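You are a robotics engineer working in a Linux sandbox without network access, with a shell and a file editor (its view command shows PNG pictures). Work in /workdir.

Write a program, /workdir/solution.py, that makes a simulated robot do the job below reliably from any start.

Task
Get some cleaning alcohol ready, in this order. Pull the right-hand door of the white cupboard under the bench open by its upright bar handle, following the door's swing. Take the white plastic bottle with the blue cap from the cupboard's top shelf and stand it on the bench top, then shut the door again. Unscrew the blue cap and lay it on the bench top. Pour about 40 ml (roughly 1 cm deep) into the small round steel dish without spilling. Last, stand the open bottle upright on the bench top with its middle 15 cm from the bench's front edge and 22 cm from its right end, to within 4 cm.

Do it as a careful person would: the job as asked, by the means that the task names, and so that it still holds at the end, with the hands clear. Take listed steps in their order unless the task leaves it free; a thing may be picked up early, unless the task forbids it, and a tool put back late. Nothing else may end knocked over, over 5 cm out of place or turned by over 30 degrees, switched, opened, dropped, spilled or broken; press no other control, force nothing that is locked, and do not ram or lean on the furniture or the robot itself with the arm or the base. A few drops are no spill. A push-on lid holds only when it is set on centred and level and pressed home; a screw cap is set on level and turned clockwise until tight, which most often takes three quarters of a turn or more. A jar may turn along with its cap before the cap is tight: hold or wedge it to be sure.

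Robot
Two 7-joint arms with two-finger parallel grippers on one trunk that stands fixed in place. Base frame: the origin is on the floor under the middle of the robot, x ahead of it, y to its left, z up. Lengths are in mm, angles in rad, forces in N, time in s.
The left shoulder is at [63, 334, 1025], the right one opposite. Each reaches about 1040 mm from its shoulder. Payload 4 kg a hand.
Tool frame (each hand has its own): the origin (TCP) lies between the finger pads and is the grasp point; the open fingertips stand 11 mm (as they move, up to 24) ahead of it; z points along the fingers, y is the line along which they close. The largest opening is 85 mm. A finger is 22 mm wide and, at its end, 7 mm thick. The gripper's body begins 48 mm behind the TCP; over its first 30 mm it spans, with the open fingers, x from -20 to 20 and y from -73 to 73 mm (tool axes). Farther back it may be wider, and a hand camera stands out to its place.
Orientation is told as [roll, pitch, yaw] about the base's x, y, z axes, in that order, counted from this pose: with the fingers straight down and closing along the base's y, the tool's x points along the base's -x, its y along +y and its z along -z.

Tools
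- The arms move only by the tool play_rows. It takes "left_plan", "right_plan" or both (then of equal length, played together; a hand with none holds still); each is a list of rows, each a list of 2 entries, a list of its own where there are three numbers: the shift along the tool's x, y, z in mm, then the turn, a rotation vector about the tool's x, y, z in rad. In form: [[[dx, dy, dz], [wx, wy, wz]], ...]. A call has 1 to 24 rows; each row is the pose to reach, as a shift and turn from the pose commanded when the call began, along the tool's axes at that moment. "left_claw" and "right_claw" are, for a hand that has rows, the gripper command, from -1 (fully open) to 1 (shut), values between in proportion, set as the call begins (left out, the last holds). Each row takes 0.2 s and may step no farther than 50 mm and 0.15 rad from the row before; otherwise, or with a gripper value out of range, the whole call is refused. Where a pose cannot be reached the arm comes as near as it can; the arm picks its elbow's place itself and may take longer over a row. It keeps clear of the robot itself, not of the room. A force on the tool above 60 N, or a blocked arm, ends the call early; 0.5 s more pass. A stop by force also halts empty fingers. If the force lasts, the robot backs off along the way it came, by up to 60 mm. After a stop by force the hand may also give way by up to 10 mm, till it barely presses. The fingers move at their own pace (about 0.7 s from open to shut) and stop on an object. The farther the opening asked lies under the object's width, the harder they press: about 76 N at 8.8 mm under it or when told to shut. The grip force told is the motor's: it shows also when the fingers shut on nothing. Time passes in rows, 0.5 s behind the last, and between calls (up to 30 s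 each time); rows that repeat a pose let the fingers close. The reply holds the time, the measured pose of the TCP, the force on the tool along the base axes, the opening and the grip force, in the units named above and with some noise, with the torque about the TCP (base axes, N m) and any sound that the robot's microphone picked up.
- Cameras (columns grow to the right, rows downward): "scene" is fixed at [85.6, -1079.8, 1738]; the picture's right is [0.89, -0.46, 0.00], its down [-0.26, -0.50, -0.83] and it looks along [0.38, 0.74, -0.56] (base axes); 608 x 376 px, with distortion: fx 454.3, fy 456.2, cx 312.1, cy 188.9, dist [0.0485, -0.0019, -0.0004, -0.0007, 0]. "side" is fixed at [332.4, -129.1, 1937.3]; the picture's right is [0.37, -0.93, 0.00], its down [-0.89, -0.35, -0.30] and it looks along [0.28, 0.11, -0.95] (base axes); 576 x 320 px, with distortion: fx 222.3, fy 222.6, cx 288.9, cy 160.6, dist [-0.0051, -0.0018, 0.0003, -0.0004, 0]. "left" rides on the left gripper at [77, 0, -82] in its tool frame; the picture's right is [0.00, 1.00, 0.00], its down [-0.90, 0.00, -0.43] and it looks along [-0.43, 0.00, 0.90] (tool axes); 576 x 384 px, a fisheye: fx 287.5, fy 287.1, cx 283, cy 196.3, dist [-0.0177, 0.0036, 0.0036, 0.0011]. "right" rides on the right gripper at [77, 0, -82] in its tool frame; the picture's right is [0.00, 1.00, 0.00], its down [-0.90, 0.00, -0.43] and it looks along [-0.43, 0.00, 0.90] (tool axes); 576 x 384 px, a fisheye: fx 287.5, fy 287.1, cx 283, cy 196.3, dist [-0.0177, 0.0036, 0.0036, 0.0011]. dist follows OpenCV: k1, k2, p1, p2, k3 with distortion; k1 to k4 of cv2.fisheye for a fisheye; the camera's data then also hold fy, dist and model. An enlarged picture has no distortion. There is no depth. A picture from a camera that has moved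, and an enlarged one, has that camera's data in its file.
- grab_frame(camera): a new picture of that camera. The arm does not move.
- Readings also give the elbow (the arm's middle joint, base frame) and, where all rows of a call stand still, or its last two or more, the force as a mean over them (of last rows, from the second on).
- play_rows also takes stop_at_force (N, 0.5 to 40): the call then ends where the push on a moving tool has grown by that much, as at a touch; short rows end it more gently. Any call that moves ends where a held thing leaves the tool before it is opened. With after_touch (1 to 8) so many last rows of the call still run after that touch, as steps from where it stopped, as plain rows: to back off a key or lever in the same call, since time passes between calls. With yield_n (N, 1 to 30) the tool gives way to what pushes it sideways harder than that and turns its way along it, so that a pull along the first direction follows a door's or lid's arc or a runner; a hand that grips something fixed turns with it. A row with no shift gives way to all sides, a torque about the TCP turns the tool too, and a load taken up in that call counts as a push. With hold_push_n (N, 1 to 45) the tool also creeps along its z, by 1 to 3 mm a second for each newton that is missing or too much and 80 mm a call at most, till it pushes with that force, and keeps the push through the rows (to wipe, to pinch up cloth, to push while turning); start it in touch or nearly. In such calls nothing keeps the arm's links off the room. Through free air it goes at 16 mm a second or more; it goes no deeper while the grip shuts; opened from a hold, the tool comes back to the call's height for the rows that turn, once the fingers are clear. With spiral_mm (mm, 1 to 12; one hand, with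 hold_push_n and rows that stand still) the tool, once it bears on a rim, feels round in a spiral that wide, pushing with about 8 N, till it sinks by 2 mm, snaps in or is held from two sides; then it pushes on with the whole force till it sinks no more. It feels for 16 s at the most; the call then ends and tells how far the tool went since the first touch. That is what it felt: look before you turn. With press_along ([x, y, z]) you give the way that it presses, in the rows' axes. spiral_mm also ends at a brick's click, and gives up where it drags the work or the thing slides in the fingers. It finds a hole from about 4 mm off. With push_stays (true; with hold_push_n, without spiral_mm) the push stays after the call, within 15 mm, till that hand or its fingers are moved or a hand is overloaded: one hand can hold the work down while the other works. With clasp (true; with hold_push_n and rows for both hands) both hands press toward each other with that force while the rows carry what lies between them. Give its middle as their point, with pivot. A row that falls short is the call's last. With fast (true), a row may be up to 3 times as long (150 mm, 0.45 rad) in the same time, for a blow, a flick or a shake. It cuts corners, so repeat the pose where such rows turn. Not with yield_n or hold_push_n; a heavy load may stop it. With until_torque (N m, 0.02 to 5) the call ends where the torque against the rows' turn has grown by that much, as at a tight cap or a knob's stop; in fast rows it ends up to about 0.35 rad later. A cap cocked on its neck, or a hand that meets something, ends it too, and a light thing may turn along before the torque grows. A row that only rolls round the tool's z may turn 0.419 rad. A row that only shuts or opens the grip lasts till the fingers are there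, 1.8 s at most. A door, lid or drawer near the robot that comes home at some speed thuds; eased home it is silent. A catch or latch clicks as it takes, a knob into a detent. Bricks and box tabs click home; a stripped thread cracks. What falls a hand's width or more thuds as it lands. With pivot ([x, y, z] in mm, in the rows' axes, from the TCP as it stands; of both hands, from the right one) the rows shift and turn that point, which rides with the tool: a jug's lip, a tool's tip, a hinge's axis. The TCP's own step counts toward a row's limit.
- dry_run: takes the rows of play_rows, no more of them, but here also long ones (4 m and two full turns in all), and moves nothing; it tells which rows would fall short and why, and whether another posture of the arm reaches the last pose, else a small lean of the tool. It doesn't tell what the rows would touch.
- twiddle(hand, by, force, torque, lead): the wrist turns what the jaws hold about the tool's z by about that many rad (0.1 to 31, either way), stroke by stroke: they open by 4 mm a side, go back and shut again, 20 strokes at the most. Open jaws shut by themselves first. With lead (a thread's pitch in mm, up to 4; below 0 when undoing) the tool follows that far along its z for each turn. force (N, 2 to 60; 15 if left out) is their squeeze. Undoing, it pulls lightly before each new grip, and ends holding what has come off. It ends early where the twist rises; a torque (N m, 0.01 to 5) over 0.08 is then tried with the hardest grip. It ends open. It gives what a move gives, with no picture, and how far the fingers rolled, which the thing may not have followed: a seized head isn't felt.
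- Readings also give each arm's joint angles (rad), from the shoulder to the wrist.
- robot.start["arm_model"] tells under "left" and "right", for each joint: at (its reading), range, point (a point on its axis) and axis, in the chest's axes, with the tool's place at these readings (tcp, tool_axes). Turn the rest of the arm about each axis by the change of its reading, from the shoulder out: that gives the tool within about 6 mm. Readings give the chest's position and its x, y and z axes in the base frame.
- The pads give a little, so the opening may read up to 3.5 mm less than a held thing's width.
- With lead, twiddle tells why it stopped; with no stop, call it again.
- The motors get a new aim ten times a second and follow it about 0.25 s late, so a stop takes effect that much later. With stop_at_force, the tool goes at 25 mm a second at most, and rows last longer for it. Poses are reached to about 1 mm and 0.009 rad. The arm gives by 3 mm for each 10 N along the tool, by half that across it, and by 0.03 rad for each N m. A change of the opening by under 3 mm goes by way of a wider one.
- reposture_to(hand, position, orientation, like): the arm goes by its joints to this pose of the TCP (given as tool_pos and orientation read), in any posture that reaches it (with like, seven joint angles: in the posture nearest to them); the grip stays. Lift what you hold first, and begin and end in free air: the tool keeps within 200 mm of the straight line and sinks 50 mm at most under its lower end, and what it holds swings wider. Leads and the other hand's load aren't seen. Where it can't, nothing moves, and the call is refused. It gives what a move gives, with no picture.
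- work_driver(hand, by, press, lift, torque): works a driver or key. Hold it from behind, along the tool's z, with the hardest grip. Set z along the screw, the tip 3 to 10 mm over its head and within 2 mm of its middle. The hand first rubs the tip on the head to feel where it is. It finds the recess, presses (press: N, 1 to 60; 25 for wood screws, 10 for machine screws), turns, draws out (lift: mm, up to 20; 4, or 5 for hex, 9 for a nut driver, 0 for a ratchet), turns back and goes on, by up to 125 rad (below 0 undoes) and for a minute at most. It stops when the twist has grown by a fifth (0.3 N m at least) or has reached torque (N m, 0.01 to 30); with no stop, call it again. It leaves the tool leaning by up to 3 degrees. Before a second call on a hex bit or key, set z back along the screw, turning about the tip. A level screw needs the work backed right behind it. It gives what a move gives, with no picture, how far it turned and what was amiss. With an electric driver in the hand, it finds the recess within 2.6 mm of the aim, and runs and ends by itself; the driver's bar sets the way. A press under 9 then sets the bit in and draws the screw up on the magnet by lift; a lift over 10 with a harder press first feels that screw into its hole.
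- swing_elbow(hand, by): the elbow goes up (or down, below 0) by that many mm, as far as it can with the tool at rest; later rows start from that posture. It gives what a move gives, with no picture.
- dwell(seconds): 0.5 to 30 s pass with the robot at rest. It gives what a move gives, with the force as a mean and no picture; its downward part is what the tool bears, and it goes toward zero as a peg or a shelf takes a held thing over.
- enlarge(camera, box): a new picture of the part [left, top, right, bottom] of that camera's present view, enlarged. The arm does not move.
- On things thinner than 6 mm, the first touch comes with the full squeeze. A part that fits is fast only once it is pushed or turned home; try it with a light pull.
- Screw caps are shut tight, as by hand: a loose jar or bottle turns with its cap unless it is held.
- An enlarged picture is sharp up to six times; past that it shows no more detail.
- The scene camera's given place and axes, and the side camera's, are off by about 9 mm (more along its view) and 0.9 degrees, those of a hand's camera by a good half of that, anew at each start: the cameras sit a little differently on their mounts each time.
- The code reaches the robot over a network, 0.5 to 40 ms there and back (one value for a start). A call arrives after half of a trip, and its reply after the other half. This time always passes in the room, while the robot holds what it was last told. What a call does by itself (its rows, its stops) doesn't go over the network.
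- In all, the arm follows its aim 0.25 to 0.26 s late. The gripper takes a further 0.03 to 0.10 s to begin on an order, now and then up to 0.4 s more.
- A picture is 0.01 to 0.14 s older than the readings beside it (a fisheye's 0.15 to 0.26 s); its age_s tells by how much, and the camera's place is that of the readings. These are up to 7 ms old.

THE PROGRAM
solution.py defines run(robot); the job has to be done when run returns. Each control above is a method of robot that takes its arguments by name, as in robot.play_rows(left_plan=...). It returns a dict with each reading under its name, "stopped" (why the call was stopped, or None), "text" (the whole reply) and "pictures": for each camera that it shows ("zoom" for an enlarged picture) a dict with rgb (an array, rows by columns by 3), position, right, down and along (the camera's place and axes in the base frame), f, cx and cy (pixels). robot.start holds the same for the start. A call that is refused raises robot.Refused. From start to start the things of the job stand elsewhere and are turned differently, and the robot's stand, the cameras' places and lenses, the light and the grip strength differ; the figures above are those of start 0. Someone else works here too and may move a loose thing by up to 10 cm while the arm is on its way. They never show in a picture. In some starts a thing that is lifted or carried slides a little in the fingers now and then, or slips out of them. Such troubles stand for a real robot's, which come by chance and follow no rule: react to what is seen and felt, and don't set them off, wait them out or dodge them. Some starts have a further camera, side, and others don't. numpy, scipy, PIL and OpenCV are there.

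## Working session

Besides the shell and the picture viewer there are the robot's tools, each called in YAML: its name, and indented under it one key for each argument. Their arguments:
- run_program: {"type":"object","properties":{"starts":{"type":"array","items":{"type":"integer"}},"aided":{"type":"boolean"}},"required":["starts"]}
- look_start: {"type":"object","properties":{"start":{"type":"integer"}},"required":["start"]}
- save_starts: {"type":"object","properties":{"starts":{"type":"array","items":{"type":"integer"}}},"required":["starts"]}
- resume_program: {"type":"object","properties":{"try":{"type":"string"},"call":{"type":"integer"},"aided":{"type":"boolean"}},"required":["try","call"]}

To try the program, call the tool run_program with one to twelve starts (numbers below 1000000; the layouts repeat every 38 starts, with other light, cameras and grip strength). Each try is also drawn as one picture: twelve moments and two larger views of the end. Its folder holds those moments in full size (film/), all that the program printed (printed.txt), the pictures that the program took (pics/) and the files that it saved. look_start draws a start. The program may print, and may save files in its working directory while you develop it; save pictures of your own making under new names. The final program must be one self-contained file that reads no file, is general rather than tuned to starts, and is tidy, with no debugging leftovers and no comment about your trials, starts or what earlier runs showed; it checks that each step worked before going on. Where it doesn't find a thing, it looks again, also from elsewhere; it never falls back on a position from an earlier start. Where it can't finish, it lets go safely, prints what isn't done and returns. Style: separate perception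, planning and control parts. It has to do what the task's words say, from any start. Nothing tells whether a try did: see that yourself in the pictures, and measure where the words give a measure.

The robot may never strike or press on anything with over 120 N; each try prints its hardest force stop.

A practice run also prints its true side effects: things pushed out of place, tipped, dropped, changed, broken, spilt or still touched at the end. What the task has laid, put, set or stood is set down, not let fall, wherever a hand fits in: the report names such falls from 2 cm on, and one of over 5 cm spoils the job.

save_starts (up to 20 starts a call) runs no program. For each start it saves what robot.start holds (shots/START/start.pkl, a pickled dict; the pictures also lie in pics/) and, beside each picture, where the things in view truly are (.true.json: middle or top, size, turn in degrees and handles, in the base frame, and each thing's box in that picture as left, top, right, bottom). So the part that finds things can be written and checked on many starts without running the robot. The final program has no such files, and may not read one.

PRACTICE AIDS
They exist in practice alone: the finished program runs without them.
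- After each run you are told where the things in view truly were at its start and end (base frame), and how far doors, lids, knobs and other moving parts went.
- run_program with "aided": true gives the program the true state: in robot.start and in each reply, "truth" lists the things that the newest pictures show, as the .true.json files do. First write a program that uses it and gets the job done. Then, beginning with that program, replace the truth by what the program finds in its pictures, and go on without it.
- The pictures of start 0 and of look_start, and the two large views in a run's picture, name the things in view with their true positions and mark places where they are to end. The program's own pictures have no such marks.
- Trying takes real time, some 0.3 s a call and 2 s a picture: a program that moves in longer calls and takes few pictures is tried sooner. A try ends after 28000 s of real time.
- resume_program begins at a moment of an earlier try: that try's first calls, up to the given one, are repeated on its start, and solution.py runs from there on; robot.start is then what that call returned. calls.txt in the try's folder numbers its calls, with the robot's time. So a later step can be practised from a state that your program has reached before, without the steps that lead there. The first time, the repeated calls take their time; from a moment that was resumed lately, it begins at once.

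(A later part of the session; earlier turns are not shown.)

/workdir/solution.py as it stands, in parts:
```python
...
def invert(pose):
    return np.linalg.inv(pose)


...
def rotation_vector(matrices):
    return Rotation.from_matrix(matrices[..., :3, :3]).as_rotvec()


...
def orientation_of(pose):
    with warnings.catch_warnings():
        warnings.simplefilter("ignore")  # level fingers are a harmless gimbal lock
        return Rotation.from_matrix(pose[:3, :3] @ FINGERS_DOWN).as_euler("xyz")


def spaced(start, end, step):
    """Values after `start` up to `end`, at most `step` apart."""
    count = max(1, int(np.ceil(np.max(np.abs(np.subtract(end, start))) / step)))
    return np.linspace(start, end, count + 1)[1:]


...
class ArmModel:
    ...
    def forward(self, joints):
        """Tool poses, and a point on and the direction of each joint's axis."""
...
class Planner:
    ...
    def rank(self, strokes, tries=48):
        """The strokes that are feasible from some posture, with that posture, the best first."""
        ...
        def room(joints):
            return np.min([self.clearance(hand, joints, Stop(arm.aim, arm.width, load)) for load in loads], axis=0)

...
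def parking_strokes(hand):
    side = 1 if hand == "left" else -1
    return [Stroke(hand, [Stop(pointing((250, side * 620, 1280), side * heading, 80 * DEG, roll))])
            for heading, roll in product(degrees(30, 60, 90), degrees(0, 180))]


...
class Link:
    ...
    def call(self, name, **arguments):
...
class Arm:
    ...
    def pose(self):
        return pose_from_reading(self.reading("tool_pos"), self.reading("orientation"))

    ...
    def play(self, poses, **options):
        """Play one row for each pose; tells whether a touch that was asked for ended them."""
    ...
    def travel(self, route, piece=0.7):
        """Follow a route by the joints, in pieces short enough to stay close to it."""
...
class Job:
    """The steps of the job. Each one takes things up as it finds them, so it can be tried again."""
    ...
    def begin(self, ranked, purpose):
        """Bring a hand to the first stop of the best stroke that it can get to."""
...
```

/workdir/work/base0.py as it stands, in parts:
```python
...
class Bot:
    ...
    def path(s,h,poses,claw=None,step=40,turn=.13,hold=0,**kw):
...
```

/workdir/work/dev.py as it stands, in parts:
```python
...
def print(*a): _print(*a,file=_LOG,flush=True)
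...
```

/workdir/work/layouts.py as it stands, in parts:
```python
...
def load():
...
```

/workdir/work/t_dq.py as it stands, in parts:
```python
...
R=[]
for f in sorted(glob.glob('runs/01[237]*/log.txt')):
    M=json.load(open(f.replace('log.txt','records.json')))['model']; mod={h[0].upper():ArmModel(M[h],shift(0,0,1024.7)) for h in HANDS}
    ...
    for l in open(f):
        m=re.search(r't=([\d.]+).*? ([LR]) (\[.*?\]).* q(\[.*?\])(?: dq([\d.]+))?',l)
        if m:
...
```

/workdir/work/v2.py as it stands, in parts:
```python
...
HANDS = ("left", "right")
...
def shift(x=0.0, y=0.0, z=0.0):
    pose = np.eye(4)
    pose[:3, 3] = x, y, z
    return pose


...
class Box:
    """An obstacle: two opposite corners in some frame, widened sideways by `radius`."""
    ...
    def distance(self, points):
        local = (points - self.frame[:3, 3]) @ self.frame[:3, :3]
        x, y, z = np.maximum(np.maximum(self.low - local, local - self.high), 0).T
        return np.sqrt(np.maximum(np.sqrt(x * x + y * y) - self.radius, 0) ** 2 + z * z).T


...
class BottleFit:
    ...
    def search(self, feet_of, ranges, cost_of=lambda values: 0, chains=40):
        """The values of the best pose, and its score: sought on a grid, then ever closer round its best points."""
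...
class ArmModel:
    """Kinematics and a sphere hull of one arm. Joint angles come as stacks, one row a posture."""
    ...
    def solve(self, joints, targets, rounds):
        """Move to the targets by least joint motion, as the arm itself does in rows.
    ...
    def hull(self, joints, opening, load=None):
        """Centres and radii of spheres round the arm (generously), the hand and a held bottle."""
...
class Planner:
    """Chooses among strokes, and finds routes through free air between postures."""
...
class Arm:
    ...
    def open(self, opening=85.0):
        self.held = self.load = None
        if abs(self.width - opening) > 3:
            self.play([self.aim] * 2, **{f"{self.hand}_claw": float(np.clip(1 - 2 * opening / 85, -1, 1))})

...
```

```bash
cd /workdir; cat work/src/*.py > solution.py; cat >> solution.py <<'E'
def run(robot):
    np.set_printoptions(suppress=True, precision=2, linewidth=200)
    job=Job(robot); arm=job.arms['right']; job.room.bench=None
    def go(q,tag='',like=True):
        q=np.array(q); pose=arm.model.forward(q[None])[0][0]; t=job.link.readings['t']
        try:
            r=job.link.call('reposture_to',hand='right',position=pose[:3,3].tolist(),orientation=orientation_of(pose).tolist(),**(dict(like=q.tolist()) if like else {}))
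            arm.aim=pose
            if tag: print(tag,round(r['t']-t,1),r['stopped'] or '',arm.joints-q,pose[:3,3].round(),[l for l in r['text'].split('\n') if not l.startswith(('t:','left','right','chest'))])
        except Refusal as e: print(tag,'refused')
    job.begin(job.planner.rank(parking_strokes('left')),'x')
    A=np.array([-2.08,-0.43,-0.85,0.87,-0.58,1.59,-1.7]); B=np.array([-2.04,-0.89,-1.12,0.79,-0.42,1.46,-1.46])
    arm.travel([arm.joints,np.array([-1.36, -0.12, -0.33, 1.01, -0.16, 1.76, -0.62]),A])
    poses=arm.model.forward(spaced(A,B,.04))[0]
    steps=invert(arm.aim)@poses
    print(robot.dry_run(right_plan=[[s[:3,3].tolist(),rotation_vector(s).tolist()] for s in steps])['text'][:300])
    go(B,'B without like',False); go(A)
    arm.play(list(poses)); print('rows',arm.joints-B)
    go(B,'B from B'); go(A)
    for q in spaced(A,B+(B-A)*.6,.06): go(q,'small')
E
```

```text
(no output)
```

run_program:
  starts: [87]
  aided: true

```text
start 87: the program ran to its end; ended at 54 s after 30 calls; force stops 0; side effects: none; picture: runs/022_start87/film.png
truly, at the start (base frame, mm): right bench cupboard door middle [669.0, -125.0, 529.0], turned to 0.0 degrees (shut 0.0, open 108.0); repair bench top [870.0, 410.0, 940.0], turned -90.0 degrees; steel dish middle [830.0, 217.0, 956.0], turned -131.0 degrees
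truly, at the end (base frame, mm): right bench cupboard door middle [669.0, -125.0, 529.0], turned to 0.0 degrees (shut 0.0, open 108.0); repair bench top [870.0, 410.0, 940.0], turned -90.0 degrees; steel dish middle [830.0, 217.0, 956.0], turned -131.0 degrees; board brush middle [894.0, -52.0, 948.0], turned -86.0 degrees; propeller middle [899.0, -192.0, 942.0], turned -90.0 degrees; propeller middle [902.0, -267.0, 942.0], turned -65.0 degrees; brass tip cleaner middle [930.0, 55.0, 957.0], turned -90.0 degrees; propeller middle [976.0, -190.0, 942.0], turned -40.0 degrees; propeller middle [978.0, -263.0, 942.0], turned -15.0 degrees
truly, parts that move: right bench cupboard door turns from 0 (shut) to 108 (open) degrees: 0 at the start, 0 to 0 on the way, 0 at the end
every row is in reach
B without like 3.4  [ 0.    0.26 -0.77 -0.    0.78 -0.02 -0.35] [ 605. -249. 1372.] []
rows [-0.01 -0.01  0.03  0.   -0.03  0.01  0.01]
B from B 0.8  [-0.01 -0.01  0.03 -0.   -0.03  0.01  0.01] [ 605. -249. 1372.] []
small 1.7  [ 0.01  0.01 -0.01  0.    0.02 -0.01 -0.01] [ 469. -451. 1459.] []
small 1.0  [ 0.01  0.   -0.01  0.    0.02 -0.01 -0.01] [ 490. -423. 1454.] []
small 1.0  [ 0.    0.   -0.01  0.    0.01 -0.   -0.01] [ 510. -394. 1446.] []
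small 1.0  [ 0.   -0.    0.    0.01  0.   -0.   -0.  ] [ 530. -366. 1437.] []
small 1.6  [-0.   -0.    0.01 -0.   -0.01  0.    0.  ] [ 549. -337. 1425.] []
small 0.9  [-0.01 -0.01  0.01 -0.   -0.02  0.01  0.01] [ 568. -308. 1411.] []
small 0.8  [-0.01 -0.01  0.02 -0.   -0.03  0.01  0.01] [ 586. -280. 1394.] []
small 0.9  [-0.   -0.01  0.01 -0.   -0.01  0.   -0.  ] [ 603. -252. 1375.] []
small 0.8  [-0.01 -0.01  0.02 -0.01 -0.02  0.01  0.01] [ 619. -225. 1354.] []
small 0.9  [-0.   -0.01  0.03  0.01 -0.04 -0.    0.02] [ 634. -198. 1330.] []
small 0.8  [-0.01 -0.    0.01 -0.01 -0.02  0.01  0.01] [ 648. -172. 1305.] []
small 0.9  [-0.01 -0.01  0.03 -0.   -0.03  0.01  0.01] [ 661. -148. 1277.] []
small 1.2  [ 0.    0.04 -0.13 -0.01  0.14 -0.01 -0.06] [ 673. -124. 1247.] []
```

```bash
cd /workdir; cp work/v2.py solution.py; cat > work/t_ab.py <<'E'
import glob,re,json,sys
sys.path.insert(0,'/workdir/work'); from v2 import *
np.set_printoptions(suppress=True, precision=2, linewidth=200)
M=json.load(open('runs/013_start87/records.json'))['model']; mod={h:ArmModel(M[h],shift(0,0,1024.7)) for h in HANDS}
def info(h,Q):
    m=mod[h]; c,r=m.hull(Q,85); T,P,_=m.forward(Q)
    for i,q in enumerate(Q):
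        st=[int((b.distance(c[i])-r).min()) for b in Planner.STAND]
        d=distance_matrix(c[i,11:],c[i,:8])-r[11:,None]-r[:8]
        print(q,T[i,:3,3].round(),'elbow',P[i,3].round(),'wrist',P[i,5].round(),'stand',st,'self',int(d.min()),'agil',m.solve(q[None],T[i:i+1],0)[2])
if __name__=='__main__':
    A=np.array([-2.08,-0.43,-0.85,0.87,-0.58,1.59,-1.7]); B=np.array([-2.04,-0.89,-1.12,0.79,-0.42,1.46,-1.46])
    info('right',np.vstack([A,spaced(A,B+(B-A)*.6,.06)]))
    print(); info('right',np.array([[-2.1, -0.5, -0.74, 0.62, -0.45, 1.83, -0.29]]))
    print(); info('left',np.array([[0.258,0.864,0.485,1.787,1.059,1.553,0.555]]))
E
python3 work/t_ab.py; ls runs/022_start87/film
```

```text
[-2.08 -0.43 -0.85  0.87 -0.58  1.59 -1.7 ] [ 448. -479. 1462.] elbow [ 141. -169. 1405.] wrist [ 276. -308. 1654.] stand [304, 382, 133, 43] self 71 agil [0.21]
[-2.08 -0.49 -0.88  0.86 -0.56  1.57 -1.67] [ 469. -451. 1459.] elbow [ 150. -150. 1394.] wrist [ 299. -270. 1644.] stand [302, 377, 130, 40] self 73 agil [0.22]
[-2.07 -0.54 -0.92  0.85 -0.54  1.56 -1.64] [ 490. -423. 1454.] elbow [ 159. -132. 1382.] wrist [ 322. -233. 1632.] stand [299, 373, 129, 40] self 75 agil [0.23]
[-2.07 -0.6  -0.95  0.84 -0.52  1.54 -1.61] [ 510. -394. 1446.] elbow [ 168. -113. 1369.] wrist [ 344. -196. 1616.] stand [295, 368, 129, 42] self 77 agil [0.23]
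[-2.06 -0.66 -0.98  0.83 -0.5   1.53 -1.58] [ 530. -366. 1437.] elbow [ 176.  -96. 1355.] wrist [ 364. -160. 1598.] stand [292, 363, 131, 48] self 79 agil [0.23]
[-2.06 -0.71 -1.02  0.82 -0.48  1.51 -1.55] [ 549. -337. 1425.] elbow [ 183.  -79. 1339.] wrist [ 383. -125. 1577.] stand [288, 358, 134, 57] self 80 agil [0.24]
[-2.05 -0.77 -1.05  0.81 -0.46  1.49 -1.52] [ 568. -308. 1410.] elbow [ 189.  -63. 1323.] wrist [ 401.  -90. 1554.] stand [284, 353, 138, 68] self 82 agil [0.24]
[-2.05 -0.83 -1.08  0.8  -0.44  1.48 -1.49] [ 586. -280. 1394.] elbow [ 195.  -47. 1306.] wrist [ 418.  -57. 1528.] stand [279, 348, 142, 80] self 84 agil [0.24]
[-2.04 -0.88 -1.12  0.79 -0.42  1.46 -1.46] [ 603. -252. 1375.] elbow [ 201.  -33. 1287.] wrist [ 433.  -25. 1499.] stand [275, 342, 143, 92] self 86 agil [0.24]
[-2.04 -0.94 -1.15  0.78 -0.4   1.45 -1.43] [ 619. -225. 1354.] elbow [ 206.  -19. 1268.] wrist [ 447.    5. 1468.] stand [270, 337, 144, 106] self 88 agil [0.24]
[-2.03 -1.   -1.18  0.77 -0.38  1.43 -1.4 ] [ 634. -198. 1330.] elbow [ 210.   -7. 1249.] wrist [ 459.   34. 1436.] stand [265, 331, 143, 120] self 89 agil [0.24]
[-2.03 -1.05 -1.22  0.76 -0.36  1.41 -1.38] [ 648. -172. 1304.] elbow [ 213.    5. 1228.] wrist [ 470.   61. 1401.] stand [260, 325, 142, 136] self 91 agil [0.24]
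[-2.02 -1.11 -1.25  0.75 -0.34  1.4  -1.35] [ 661. -148. 1277.] elbow [ 216.   16. 1207.] wrist [ 479.   87. 1364.] stand [255, 319, 141, 152] self 92 agil [0.23]
[-2.02 -1.17 -1.28  0.74 -0.32  1.38 -1.32] [ 673. -124. 1247.] elbow [ 219.   26. 1185.] wrist [ 487.  110. 1326.] stand [249, 313, 141, 169] self 93 agil [0.23]

[-2.1  -0.5  -0.74  0.62 -0.45  1.83 -0.29] [ 385. -436. 1504.] elbow [ 158. -149. 1392.] wrist [ 272. -207. 1679.] stand [301, 377, 135, 46] self 61 agil [0.18]

[0.26 0.86 0.48 1.79 1.06 1.55 0.56] [ 384.  627. 1060.] elbow [ 373.  254. 1296.] wrist [ 531.  354. 1043.] stand [277, 368, 259, 277] self 79 agil [0.47]
00_0s.png
01_5s.png
02_10s.png
03_15s.png
04_21s.png
05_28s.png
06_28s.png
07_34s.png
08_41s.png
09_47s.png
10_52s.png
11_54s.png
```

View /workdir/runs/022_start87/film.png

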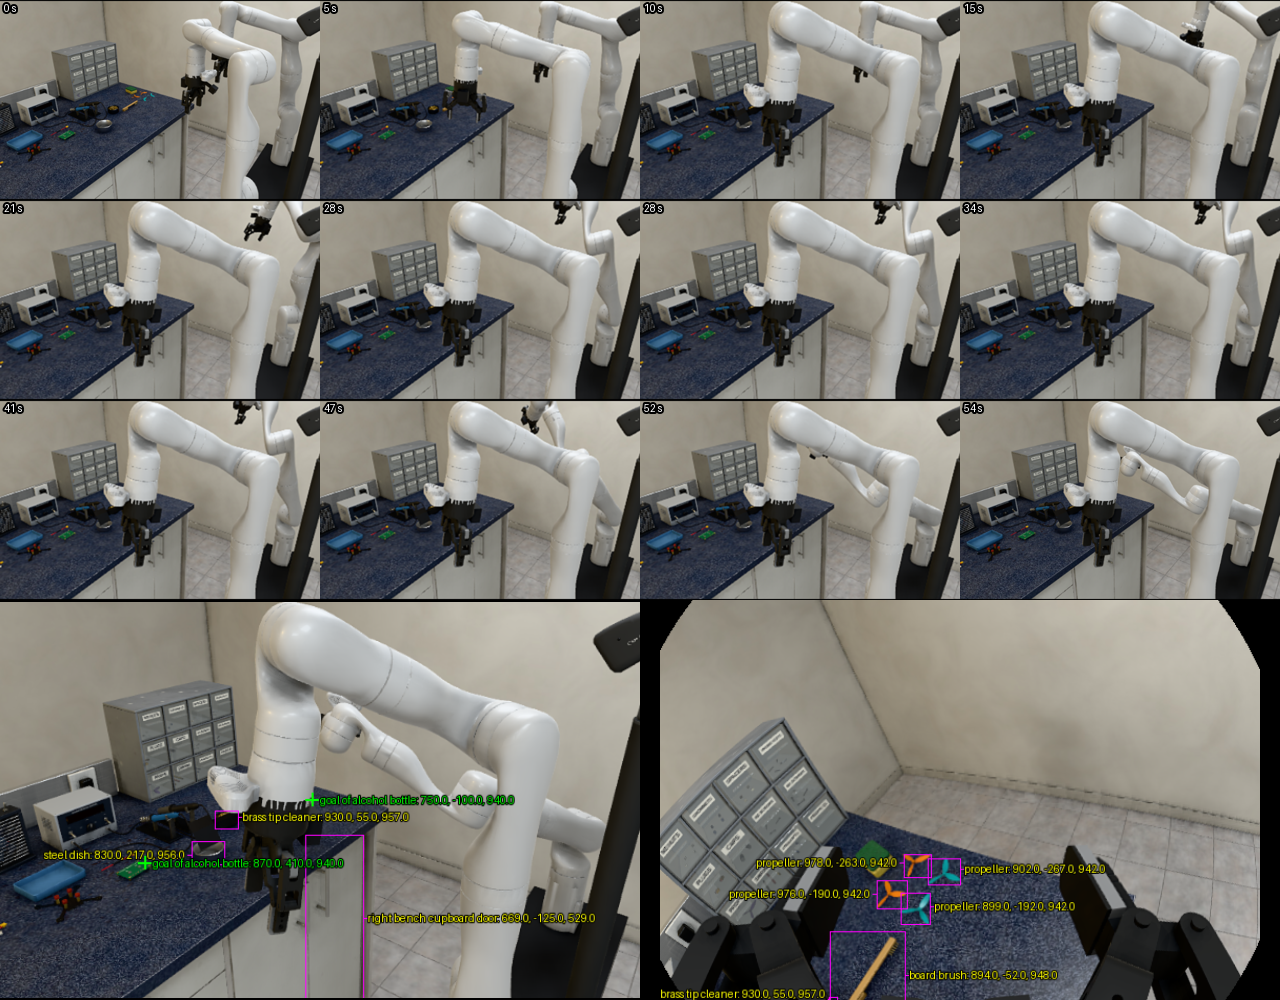

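```bash
cd /workdir; cat > work/t_dq2.py <<'E'
import glob,re,json,sys,pickle
sys.path.insert(0,'/workdir/work'); from v2 import *
np.set_printoptions(suppress=True, precision=2, linewidth=200)
R=[]
def cl(m,o,Q,qo):
    c,r=m.hull(Q,85); T=m.forward(Q)[0][:,:3,3]
    st=[(b.distance(c)-r).min() for b in Planner.STAND]
    own=(Box(shift(*m.shoulder),(0,0,-300),(0,0,0)).distance(c)-75-r)[:,6:].min()
    oth=(Box(shift(*o.shoulder),(0,0,-300),(0,0,0)).distance(c)-75-r).min()
    c2,r2=o.hull(qo[None],85); arm=(distance_matrix(c.reshape(-1,3),c2[0]).reshape(len(Q),len(r),-1)-r[:,None]-r2).min()
    up=min((distance_matrix(x[11:],x[:5])-r[11:,None]-r[:5]).min() for x in c)
    fo=min((distance_matrix(x[11:],x[5:8])-r[11:,None]-r[5:8]).min() for x in c)
    sink=min(T[0,2],T[-1,2])-T[:,2].min()
    return [*st,own,oth,arm,up,fo,sink]
for f in sorted(glob.glob('runs/01[237]*/log.txt')):
    M=json.load(open(f.replace('log.txt','records.json')))['model']; mod={h[0].upper():ArmModel(M[h],shift(0,0,1024.7)) for h in HANDS}
    last={h:mod[h].reference for h in 'LR'}; t0=0; prev=''
    for l in open(f):
        m=re.search(r't=([\d.]+).*? ([LR]) (\[.*?\]).* q(\[.*?\])(?: dq([\d.]+))?',l)
        if m:
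            h=m.group(2); q=np.array(eval(m.group(4))); o='LR'[h=='L']
            if m.group(5):
                dq=float(m.group(5)); e=q
                if dq>1.5: e=mod[h].solve(last[h][None],mod[h].forward(q[None])[0],30)[0][0]
                R.append((f.split('/')[1]+l.split()[0],'refused' in prev,'reposture' in prev,dq,np.abs(q-last[h]).max(),float(m.group(1))-t0,abs(q[1]),cl(mod[h],mod[o],np.linspace(last[h],e,9),last[o]),last[h],e))
            last[h]=q
        m=re.search(r't=([\d.]+)',l)
        if m: t0=float(m.group(1))
        prev=l
pickle.dump(R,open('/tmp/R.pkl','wb'))
print('plate column mast head own other-base other-arm upper fore sink')
for n,ref,cont,dq,pc,dt,q2,c,a,b in R:
    ex=dt-2.55*pc-.7
    if ref or (dq>.25 and q2>.15) or (cont and ex>1.0): print(n,'REF' if ref else '   ','dq %.2f pc %.2f ex %.1f'%(dq,pc,ex),np.array(c).astype(int))
C=np.array([r[7] for r in R]); print(np.percentile(C,[0,1,3,10,30],axis=0).astype(int))
print(np.percentile([r[5]-2.55*r[4]-.7 for r in R if r[2]],[1,10,50,90,95,99]))
E
python3 work/t_dq2.py
```

```text
plate column mast head own other-base other-arm upper fore sink
012_start100#187     dq 0.02 pc 0.58 ex 1.0 [247 341 298 326 246 573 565 191  77   0]
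012_start107#137 REF dq 0.09 pc 0.26 ex 0.1 [262 331 172 144 365 286 260 343 140   0]
012_start40#165     dq 0.01 pc 0.46 ex 1.0 [300 380 195 105 366 482 367 249  91   0]
012_start40#318 REF dq 0.03 pc 0.22 ex 1.1 [185 230  20 209 380  72  93 278 108   0]
012_start40#320 REF dq 0.03 pc 0.08 ex 0.3 [168 213  32 264 396  68 105 292 112   0]
012_start40#323     dq 0.83 pc 1.01 ex 0.0 [131 176  39 -27 380  65  90 203  69   0]
012_start40#327     dq 0.41 pc 0.43 ex 0.0 [301 378 124  34 394 447 320 168  58   0]
012_start46#212     dq 3.11 pc 2.59 ex -0.1 [263 340 135  45 420 414 319 174  61   0]
012_start77#60     dq 0.01 pc 0.63 ex 1.1 [183 246  99  89 333 107 151 289 111   0]
012_start77#190     dq 0.45 pc 0.80 ex 1.3 [301 377 112  23 333 435 311 166  59   0]
012_start79#129     dq 0.37 pc 0.60 ex 0.1 [203 278 131  41 318 196 221 344 140   0]
012_start79#200     dq 0.47 pc 0.79 ex 0.6 [300 375 116  26 335 432 307 164  58   0]
012_start79#201     dq 0.66 pc 0.74 ex 0.8 [240 303 108  25 416 151 128 229  82   0]
012_start83#128     dq 0.02 pc 0.60 ex 1.5 [293 368 157  67 367 302 154 287 113   0]
012_start83#129     dq 0.01 pc 0.59 ex 1.2 [278 350 168  82 354 301 245 307 123   0]
012_start83#200     dq 1.24 pc 1.19 ex 0.7 [240 302  89 112 395 143 112 237  86   0]
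012_start85#62     dq 0.00 pc 0.50 ex 1.0 [300 383 221 131 365 494 397 230  82   0]
012_start87#60 REF dq 0.02 pc 0.10 ex 0.0 [272 360 253 269 273 503 491 216  80   0]
012_start87#111 REF dq 0.02 pc 0.11 ex 0.0 [257 367 294 302 278 382 361 160  56   0]
012_start87#114 REF dq 0.01 pc 0.10 ex 0.0 [240 343 259 260 286 294 288 160  56   0]
012_start87#116     dq 3.93 pc 3.92 ex 4.0 [214 296 218 223 295 190 179 157  54   0]
012_start89#205     dq 0.86 pc 0.64 ex 1.0 [247 310  98 135 407 169 143 266 100   0]
012_start89#320     dq 0.12 pc 0.58 ex 1.0 [276 350 208 121 352 390 334 321 129   0]
013_start100#142     dq 0.04 pc 0.49 ex 1.1 [296 371 158  71 388 418 300 334 133   0]
013_start100#244     dq 0.01 pc 0.65 ex 1.0 [299 388 248 200 392 513  12 206  71   0]
013_start40#38 REF dq 0.01 pc 0.08 ex 0.2 [287 391  75  52 355 439 208 179  59   0]
013_start40#41     dq 3.82 pc 3.76 ex 6.7 [257 367  91  51 356 495 221 153  47   0]
013_start40#42     dq 2.93 pc 3.68 ex 3.9 [231 348 173 116 355 541 308  90  23   0]
013_start40#53 REF dq 0.01 pc 0.26 ex 0.2 [311 407 216  45 407 527 328 210  73   0]
013_start40#56 REF dq 0.01 pc 0.27 ex 0.1 [306 410 195  28 380 542 333 191  66   0]
013_start40#65     dq 0.02 pc 0.61 ex 1.0 [311 410 254 201 373 538 527 268 100   0]
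013_start40#242     dq 0.05 pc 0.68 ex 1.1 [238 304 166 179 403 221 212 188  62   0]
013_start46#140     dq 0.76 pc 1.10 ex 0.2 [299 414  71  27 150 336 261 163  57   0]
013_start46#142 REF dq 0.05 pc 0.20 ex -0.0 [286 419 132  40 147 495 349 163  57   0]
013_start46#144 REF dq 0.03 pc 0.09 ex 0.1 [279 418 179 100 147 572 430 176  63   0]
013_start46#147     dq 0.47 pc 0.42 ex 0.1 [264 413 240 172 146 605 507 155  49   0]
013_start46#148     dq 0.52 pc 0.15 ex 0.2 [257 409 301 244 145 605 583 155  49   0]
013_start46#149     dq 0.87 pc 0.44 ex 1.0 [222 383 333 303 137 613 620 145  43   0]
013_start46#150     dq 1.21 pc 0.63 ex 0.8 [222 383 309 341 137 579 582 145  43   0]
013_start46#201 REF dq 0.04 pc 0.28 ex -0.0 [291 366 166  82 200 398 313 128  55   0]
013_start46#203 REF dq 0.01 pc 0.07 ex 0.0 [288 361 151  72 200 349 293 125  56   0]
013_start77#60     dq 0.02 pc 0.62 ex 1.0 [183 247 105  94 333 112 156 288 110   0]
013_start87#73     dq 0.03 pc 0.39 ex 1.0 [231 315 144  69 333 157 141 326 129   0]
013_start87#134 REF dq 0.07 pc 0.25 ex 0.2 [224 286 124 106 265 202 177 329 139   0]
013_start87#140 REF dq 0.08 pc 0.25 ex 0.2 [296 402 244 225 329 541 540 331 131   0]
013_start87#142 REF dq 0.06 pc 0.08 ex -0.0 [291 397 246 253 346 547 548 331 131   0]
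013_start87#229     dq 2.58 pc 2.61 ex -0.1 [271 338 130  40 400 301 241 203  71   0]
013_start87#230     dq 0.88 pc 2.60 ex 0.8 [254 319 -44 -58 408 242  50 144  42   0]
[[ 26  81 -74 -76  48  13   4  32  23   0]
 [ 37  99  33  23 133  45  26 128  40   0]
 [ 79 140  66  31 163  98  38 149  52   0]
 [171 247 113  54 219 191  82 164  58   0]
 [282 368 172 110 286 402 198 185  65   0]]
[-0.1   0.02  0.2   0.39  0.78  1.  ]
```

```bash
cd /workdir; cat work/src/*.py > solution.py; cat >> solution.py <<'E'
def run(robot):
    np.set_printoptions(suppress=True, precision=2, linewidth=200)
    job=Job(robot); arm=job.arms['left']; job.room.bench=None
    log=open('log.txt','w')
    def go(q):
        q=np.array(q); pose=arm.model.forward(q[None])[0][0]; t=job.link.readings['t']
        try:
            r=job.link.call('reposture_to',hand='left',position=pose[:3,3].tolist(),orientation=orientation_of(pose).tolist(),like=q.tolist())
            arm.aim=pose; return np.abs(arm.joints-q).max(),r['t']-t
        except Refusal as e: return 9,0
    job.begin(job.planner.rank(parking_strokes('right')),'x')
    for sign in (1,-1):
      for q7 in sign*np.arange(2.8,-2.9,-.4):
        q=np.array([0.2,0.4,0,1.0,0,1.3*sign,q7])
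        for _ in range(2): 
            for x in spaced(arm.joints,q,.5): go(x)
        for q6 in np.arange(1.4,2.03,.075):
            q[5]=sign*q6
            s=invert(arm.aim)@arm.model.forward(q[None])[0][0]
            d=robot.dry_run(left_plan=[[s[:3,3].tolist(),rotation_vector(s).tolist()]])['text'][:120]
            dq,dt=go(q)
            if dq>.15 or 'every' not in d: print(round(q7,1),round(q[5],2),round(dq,2),round(dt,1),arm.joints,d,file=log,flush=True)
            if dq>.15: break
        else: print(round(q7,1),sign,'fine',file=log,flush=True)
E
```

```text
(no output)
```

run_program:
  starts: [87]
  aided: true

```text
start 87: the program ran to its end; ended at 402 s after 638 calls; force stops 0; side effects: none; picture: runs/023_start87/film.png
truly, at the start (base frame, mm): right bench cupboard door middle [669.0, -125.0, 529.0], turned to 0.0 degrees (shut 0.0, open 108.0); repair bench top [870.0, 410.0, 940.0], turned -90.0 degrees; steel dish middle [830.0, 217.0, 956.0], turned -131.0 degrees
truly, at the end (base frame, mm): right bench cupboard door middle [669.0, -125.0, 529.0], turned to 0.0 degrees (shut 0.0, open 108.0); repair bench top [870.0, 410.0, 940.0], turned -90.0 degrees; steel dish middle [830.0, 217.0, 956.0], turned -131.0 degrees
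truly, parts that move: right bench cupboard door turns from 0 (shut) to 108 (open) degrees: 0 at the start, 0 to 0 on the way, 0 at the end
```

```bash
cd /workdir; cp work/v2.py solution.py; cat runs/023_start87/log.txt
```

```text
2.8 1 fine
2.4 1 fine
2.0 1 fine
1.6 1 fine
1.2 1 fine
0.8 1 fine
0.4 1 fine
0.0 1 fine
-0.4 1 fine
-0.8 1 fine
-1.2 1 fine
-1.6 1 fine
-2.0 1 fine
-2.4 1 fine
-2.8 1 fine
-2.8 -1 fine
-2.4 -1 fine
-2.0 -1 fine
-1.6 -1 fine
-1.2 -1 fine
-0.8 -1 fine
-0.4 -1 fine
-0.0 -1 fine
0.4 -1 fine
0.8 -1 fine
1.2 -1 fine
1.6 -1 fine
2.0 -1 fine
2.4 -1 fine
2.8 -1 fine
```

```bash
cd /workdir; grep -B14 "^   #112 " runs/012_start87/log.txt | sed 's/F\[.*q\[/q[/' | cut -c1-150;  grep -B5 -A5 "^   #134 " runs/013_start87/log.txt | sed 's/F\[.*q\[/q[/' | cut -c1-150;  grep -B5 -A7 "^   #60 " runs/012_start87/log.txt | sed 's/F\[.*q\[/q[/' | cut -c1-150; grep -B4 -A4 "^   #137 " runs/012_start107/log.txt | sed 's/F\[.*q\[/q[/' | cut -c1-150; cat work/src/*.py > solution.py; cat >> solution.py <<'E'
def run(robot):
    np.set_printoptions(suppress=True, precision=2, linewidth=200)
    job=Job(robot); arm=job.arms['right']; job.room.bench=None
    def go(q,tag='',like=True):
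        q=np.array(q); pose=arm.model.forward(q[None])[0][0]; t=job.link.readings['t']
        s=invert(arm.aim)@pose
        d=robot.dry_run(right_plan=[[s[:3,3].tolist(),rotation_vector(s).tolist()]])['text'][:200]
        try:
            r=job.link.call('reposture_to',hand='right',position=pose[:3,3].tolist(),orientation=orientation_of(pose).tolist(),**(dict(like=q.tolist()) if like else {}))
            arm.aim=pose
            if tag: print(tag,round(r['t']-t,1),r['stopped'] or '',arm.joints-q,pose[:3,3].round(),d)
        except Refusal as e: print(tag,'refused',d)
    job.begin(job.planner.rank(parking_strokes('left')),'x')
    A=np.array([-0.13, 1.11, -1.04, 1.34, -0.71, 1.9, -0.24]); B=np.array([0.15, 1.39, -1.23, 1.4, -0.85, 1.88, -0.31])
    arm.travel([arm.joints,np.array([0.3, 0.3, -0.5, 1.3, -0.4, 1.8, -0.2]),A])
    for q in spaced(A,B+(B-A)*.7,.05):
        go(q,'small')
        if np.abs(arm.joints-q).max()>1: break
E
```

```text
   #101 t=177.0 [172] dwell {'seconds': 0.5}  left_mean force: [0.08, -0.04, 0.22] | right_mean force: [-0.01, -0.15, -0.11]
   #102 t=177.0 [173] grab_frame {'camera': 'right'}  
SEE handle [-2.1 -1.4  0. ] 95.2 95.1
BEGIN draw the hand clear 49 ('right', np.float64(0.49))
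   #103 t=179.4 [175] reposture_to R [415.6, -527.8, 929.5] q[-1.13, 1.02, -1.13, 1.29, 0.46, 1.72, 1.17] dq0.03 
   #104 t=181.9 [176] reposture_to R [347.2, -625.6, 1091.3] q[-1.27, 0.53, -0.79, 1.18, 0.25, 1.79, 0.55] dq0.03 
   #105 t=184.4 [178] reposture_to R [250.3, -620.3, 1279.7] q[-1.44, 0.04, -0.49, 1.08, 0.04, 1.85, -0.08] dq0.01 
   #106 t=185.7 [179] play_rows {'right_claw': -1.0} R [250.4, -620.3, 1279.7] q[-1.44, 0.04, -0.49, 1.08, 0.04, 1.85, -0.08] 
BEGIN look into the cupboard 399 ('right', np.float64(1.0))
   #107 t=189.2 [183] reposture_to R [438.6, -338.9, 1146.9] q[-0.83, 0.55, -0.75, 1.19, -0.3, 1.87, -0.16] dq0.02 
   #108 t=191.4 [185] reposture_to R [332.1, -70.1, 1165.3] q[-0.24, 1.03, -1.01, 1.32, -0.64, 1.89, -0.23] dq0.03 
FAILURE reposture_to was refused: it found no way there; nothing moved
FAILURE reposture_to was refused: it found no way there; nothing moved
   #111 t=192.4 [186] reposture_to R [307.9, -44.8, 1176.5] q[-0.13, 1.11, -1.04, 1.34, -0.71, 1.9, -0.24] dq0.02 
   #112 t=193.3 [187] reposture_to R [284.4, -25.3, 1187.3] q[-0.04, 1.2, -1.09, 1.36, -0.76, 1.9, -0.26] dq0.02 
   #131 t=231.2 [239] grab_frame {'camera': 'right'}  
SEE find_held_bottle [-0.   0.4 -0.9 -0.4] err [-0.1  0.5  1. ] 0.49 0
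BEGIN set the bottle down 439 ('right', np.float64(1.0))
   #132 t=236.5 [247] reposture_to R [575.6, -134.5, 718.1] q[-1.97, -1.17, -2.34, 1.87, -1.2, 0.05, -0.7] dq0.06 
FAILURE reposture_to was refused: it found no way there; nothing moved
   #134 t=238.0 [249] reposture_to R [542.2, -70.4, 741.8] q[-1.97, -1.02, -2.31, 1.9, -1.45, 0.29, -0.58] dq0.07 
   #135 t=239.3 [250] reposture_to R [519.6, 12.5, 802.9] q[-1.99, -0.85, -2.33, 1.92, -1.64, 0.49, -0.47] dq0.09 
   #136 t=240.7 [252] reposture_to R [507.5, 91.7, 909.9] q[-2.01, -0.67, -2.35, 1.95, -1.85, 0.68, -0.35] dq0.11 
   #137 t=242.7 [255] reposture_to R [598.9, 3.0, 1284.0] q[-2.23, -0.17, -2.38, 1.7, -1.61, 0.67, -0.18] dq0.14 
   #138 t=244.7 [258] reposture_to R [467.8, -226.5, 1628.4] q[-2.52, 0.35, -2.55, 1.46, -1.28, 0.61, -0.03] dq0.11 
FAILURE reposture_to was refused: it found no way there; nothing moved
BEGIN reach the handle 362 ('left', np.float64(0.96))
   #56 t=101.1 [99] reposture_to L [292.5, 635.7, 1125.3] q[-0.04, 0.43, 0.57, 1.44, 0.54, 1.7, 0.25] dq0.03 
   #57 t=103.3 [101] reposture_to L [389.7, 619.3, 1070.8] q[0.31, 0.86, 0.53, 1.79, 1.05, 1.54, 0.56] dq0.01 
FAILURE reposture_to was refused: it found no way there; nothing moved
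FAILURE reposture_to was refused: it found no way there; nothing moved
   #60 t=104.3 [102] reposture_to L [414.4, 607.4, 1059.7] q[0.35, 0.92, 0.5, 1.85, 1.15, 1.53, 0.6] dq0.02 
   #61 t=105.2 [103] reposture_to L [439.0, 593.2, 1044.6] q[0.42, 1.0, 0.51, 1.91, 1.23, 1.5, 0.66] dq0.01 
   #62 t=106.2 [103] reposture_to L [462.8, 575.6, 1025.8] q[0.47, 1.07, 0.5, 1.96, 1.32, 1.47, 0.71] dq0.01 
   #63 t=107.7 [104] reposture_to L [513.4, 509.3, 948.6] q[0.64, 1.28, 0.48, 2.14, 1.58, 1.39, 0.87] dq0.01 
   #64 t=109.2 [106] reposture_to L [545.2, 301.5, 805.0] q[0.82, 1.17, 0.14, 2.1, 1.69, 1.22, 0.71] dq0.01 
   #65 t=111.6 [107] reposture_to L [448.0, 35.9, 732.2] q[0.99, 1.06, -0.22, 2.08, 1.82, 1.08, 0.55] dq0.01 
   #66 t=113.6 [109] reposture_to L [559.5, -21.1, 818.3] q[0.86, 0.95, -0.18, 1.94, 2.02, 1.05, 0.35] dq0.01 
   #67 t=114.9 [110] play_rows {'left_claw': -0.06} L [559.5, -21.2, 818.3] q[0.86, 0.95, -0.18, 1.94, 2.02, 1.05, 0.35] 
   #133 t=242.8 [244] reposture_to L [524.4, -405.8, 880.4] q[0.85, 1.1, 0.03, 1.05, -1.51, 0.51, -0.14] dq0.03 
   #134 t=244.8 [247] reposture_to L [492.4, -526.8, 1163.1] q[0.89, 1.14, -0.07, 0.54, -1.65, 0.64, 0.01] dq0.06 
   #135 t=247.5 [251] reposture_to L [632.1, -399.1, 974.9] q[1.0, 1.04, 0.26, 0.98, -1.64, 0.15, 0.25] dq0.06 
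FAILURE reposture_to was refused: it found no way there; nothing moved
   #137 t=249.0 [253] reposture_to L [697.5, -262.6, 947.1] q[1.04, 0.98, 0.4, 1.2, -1.51, -0.11, 0.26] dq0.09 
   #138 t=250.3 [256] reposture_to L [738.9, -102.1, 979.0] q[1.14, 0.94, 0.64, 1.41, -1.54, -0.3, 0.36] dq0.01 
   #139 t=252.5 [258] reposture_to L [682.2, 211.4, 1130.4] q[1.25, 0.84, 0.95, 1.84, -1.48, -0.8, 0.56] dq0.02 
   #140 t=254.0 [260] reposture_to L [655.1, 387.0, 1063.9] q[1.06, 0.78, 1.05, 1.96, -1.59, -0.53, 0.57] dq0.02 
   #141 t=254.7 [261] play_rows L [655.1, 387.0, 1063.5] q[1.06, 0.78, 1.05, 1.96, -1.58, -0.53, 0.56] 
```

run_program:
  starts: [87]
  aided: true

```text
start 87: the program ran to its end; ended at 35 s after 34 calls; force stops 0; side effects: none; picture: runs/024_start87/film.png
truly, at the start (base frame, mm): right bench cupboard door middle [669.0, -125.0, 529.0], turned to 0.0 degrees (shut 0.0, open 108.0); repair bench top [870.0, 410.0, 940.0], turned -90.0 degrees; steel dish middle [830.0, 217.0, 956.0], turned -131.0 degrees
truly, at the end (base frame, mm): right bench cupboard door middle [669.0, -125.0, 529.0], turned to 0.0 degrees (shut 0.0, open 108.0); repair bench top [870.0, 410.0, 940.0], turned -90.0 degrees; steel dish middle [830.0, 217.0, 956.0], turned -131.0 degrees
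truly, parts that move: right bench cupboard door turns from 0 (shut) to 108 (open) degrees: 0 at the start, 0 to 0 on the way, 0 at the end
small 0.9  [ 0.    0.   -0.   -0.    0.01  0.   -0.  ] [ 295.  -34. 1183.] every row is in reach
small 0.8  [ 0.   -0.01  0.02  0.   -0.01  0.01  0.01] [ 284.  -24. 1188.] every row is in reach
small 0.9  [ 0.   -0.01  0.01 -0.   -0.01  0.01  0.01] [ 274.  -16. 1194.] every row is in reach
small 0.8  [ 0.   -0.    0.01  0.   -0.    0.01  0.  ] [ 264.   -8. 1199.] every row is in reach
small 0.9  [ 0.  0. -0. -0.  0.  0. -0.] [ 256.   -1. 1204.] every row is in reach
small 0.8  [-0.    0.01 -0.01 -0.    0.   -0.   -0.01] [ 249.    5. 1208.] every row is in reach
small 0.9  [-0.    0.01 -0.01  0.    0.   -0.   -0.01] [ 243.   11. 1212.] every row is in reach
small 1.0  [ 0.    0.01 -0.01 -0.    0.01 -0.   -0.  ] [ 238.   17. 1215.] every row is in reach
small 0.8  [-0.   -0.01  0.01  0.   -0.01  0.01  0.01] [ 233.   23. 1217.] every row is in reach
small 0.8  [ 0.   -0.    0.   -0.   -0.    0.01 -0.  ] [ 230.   29. 1218.] every row is in reach
```

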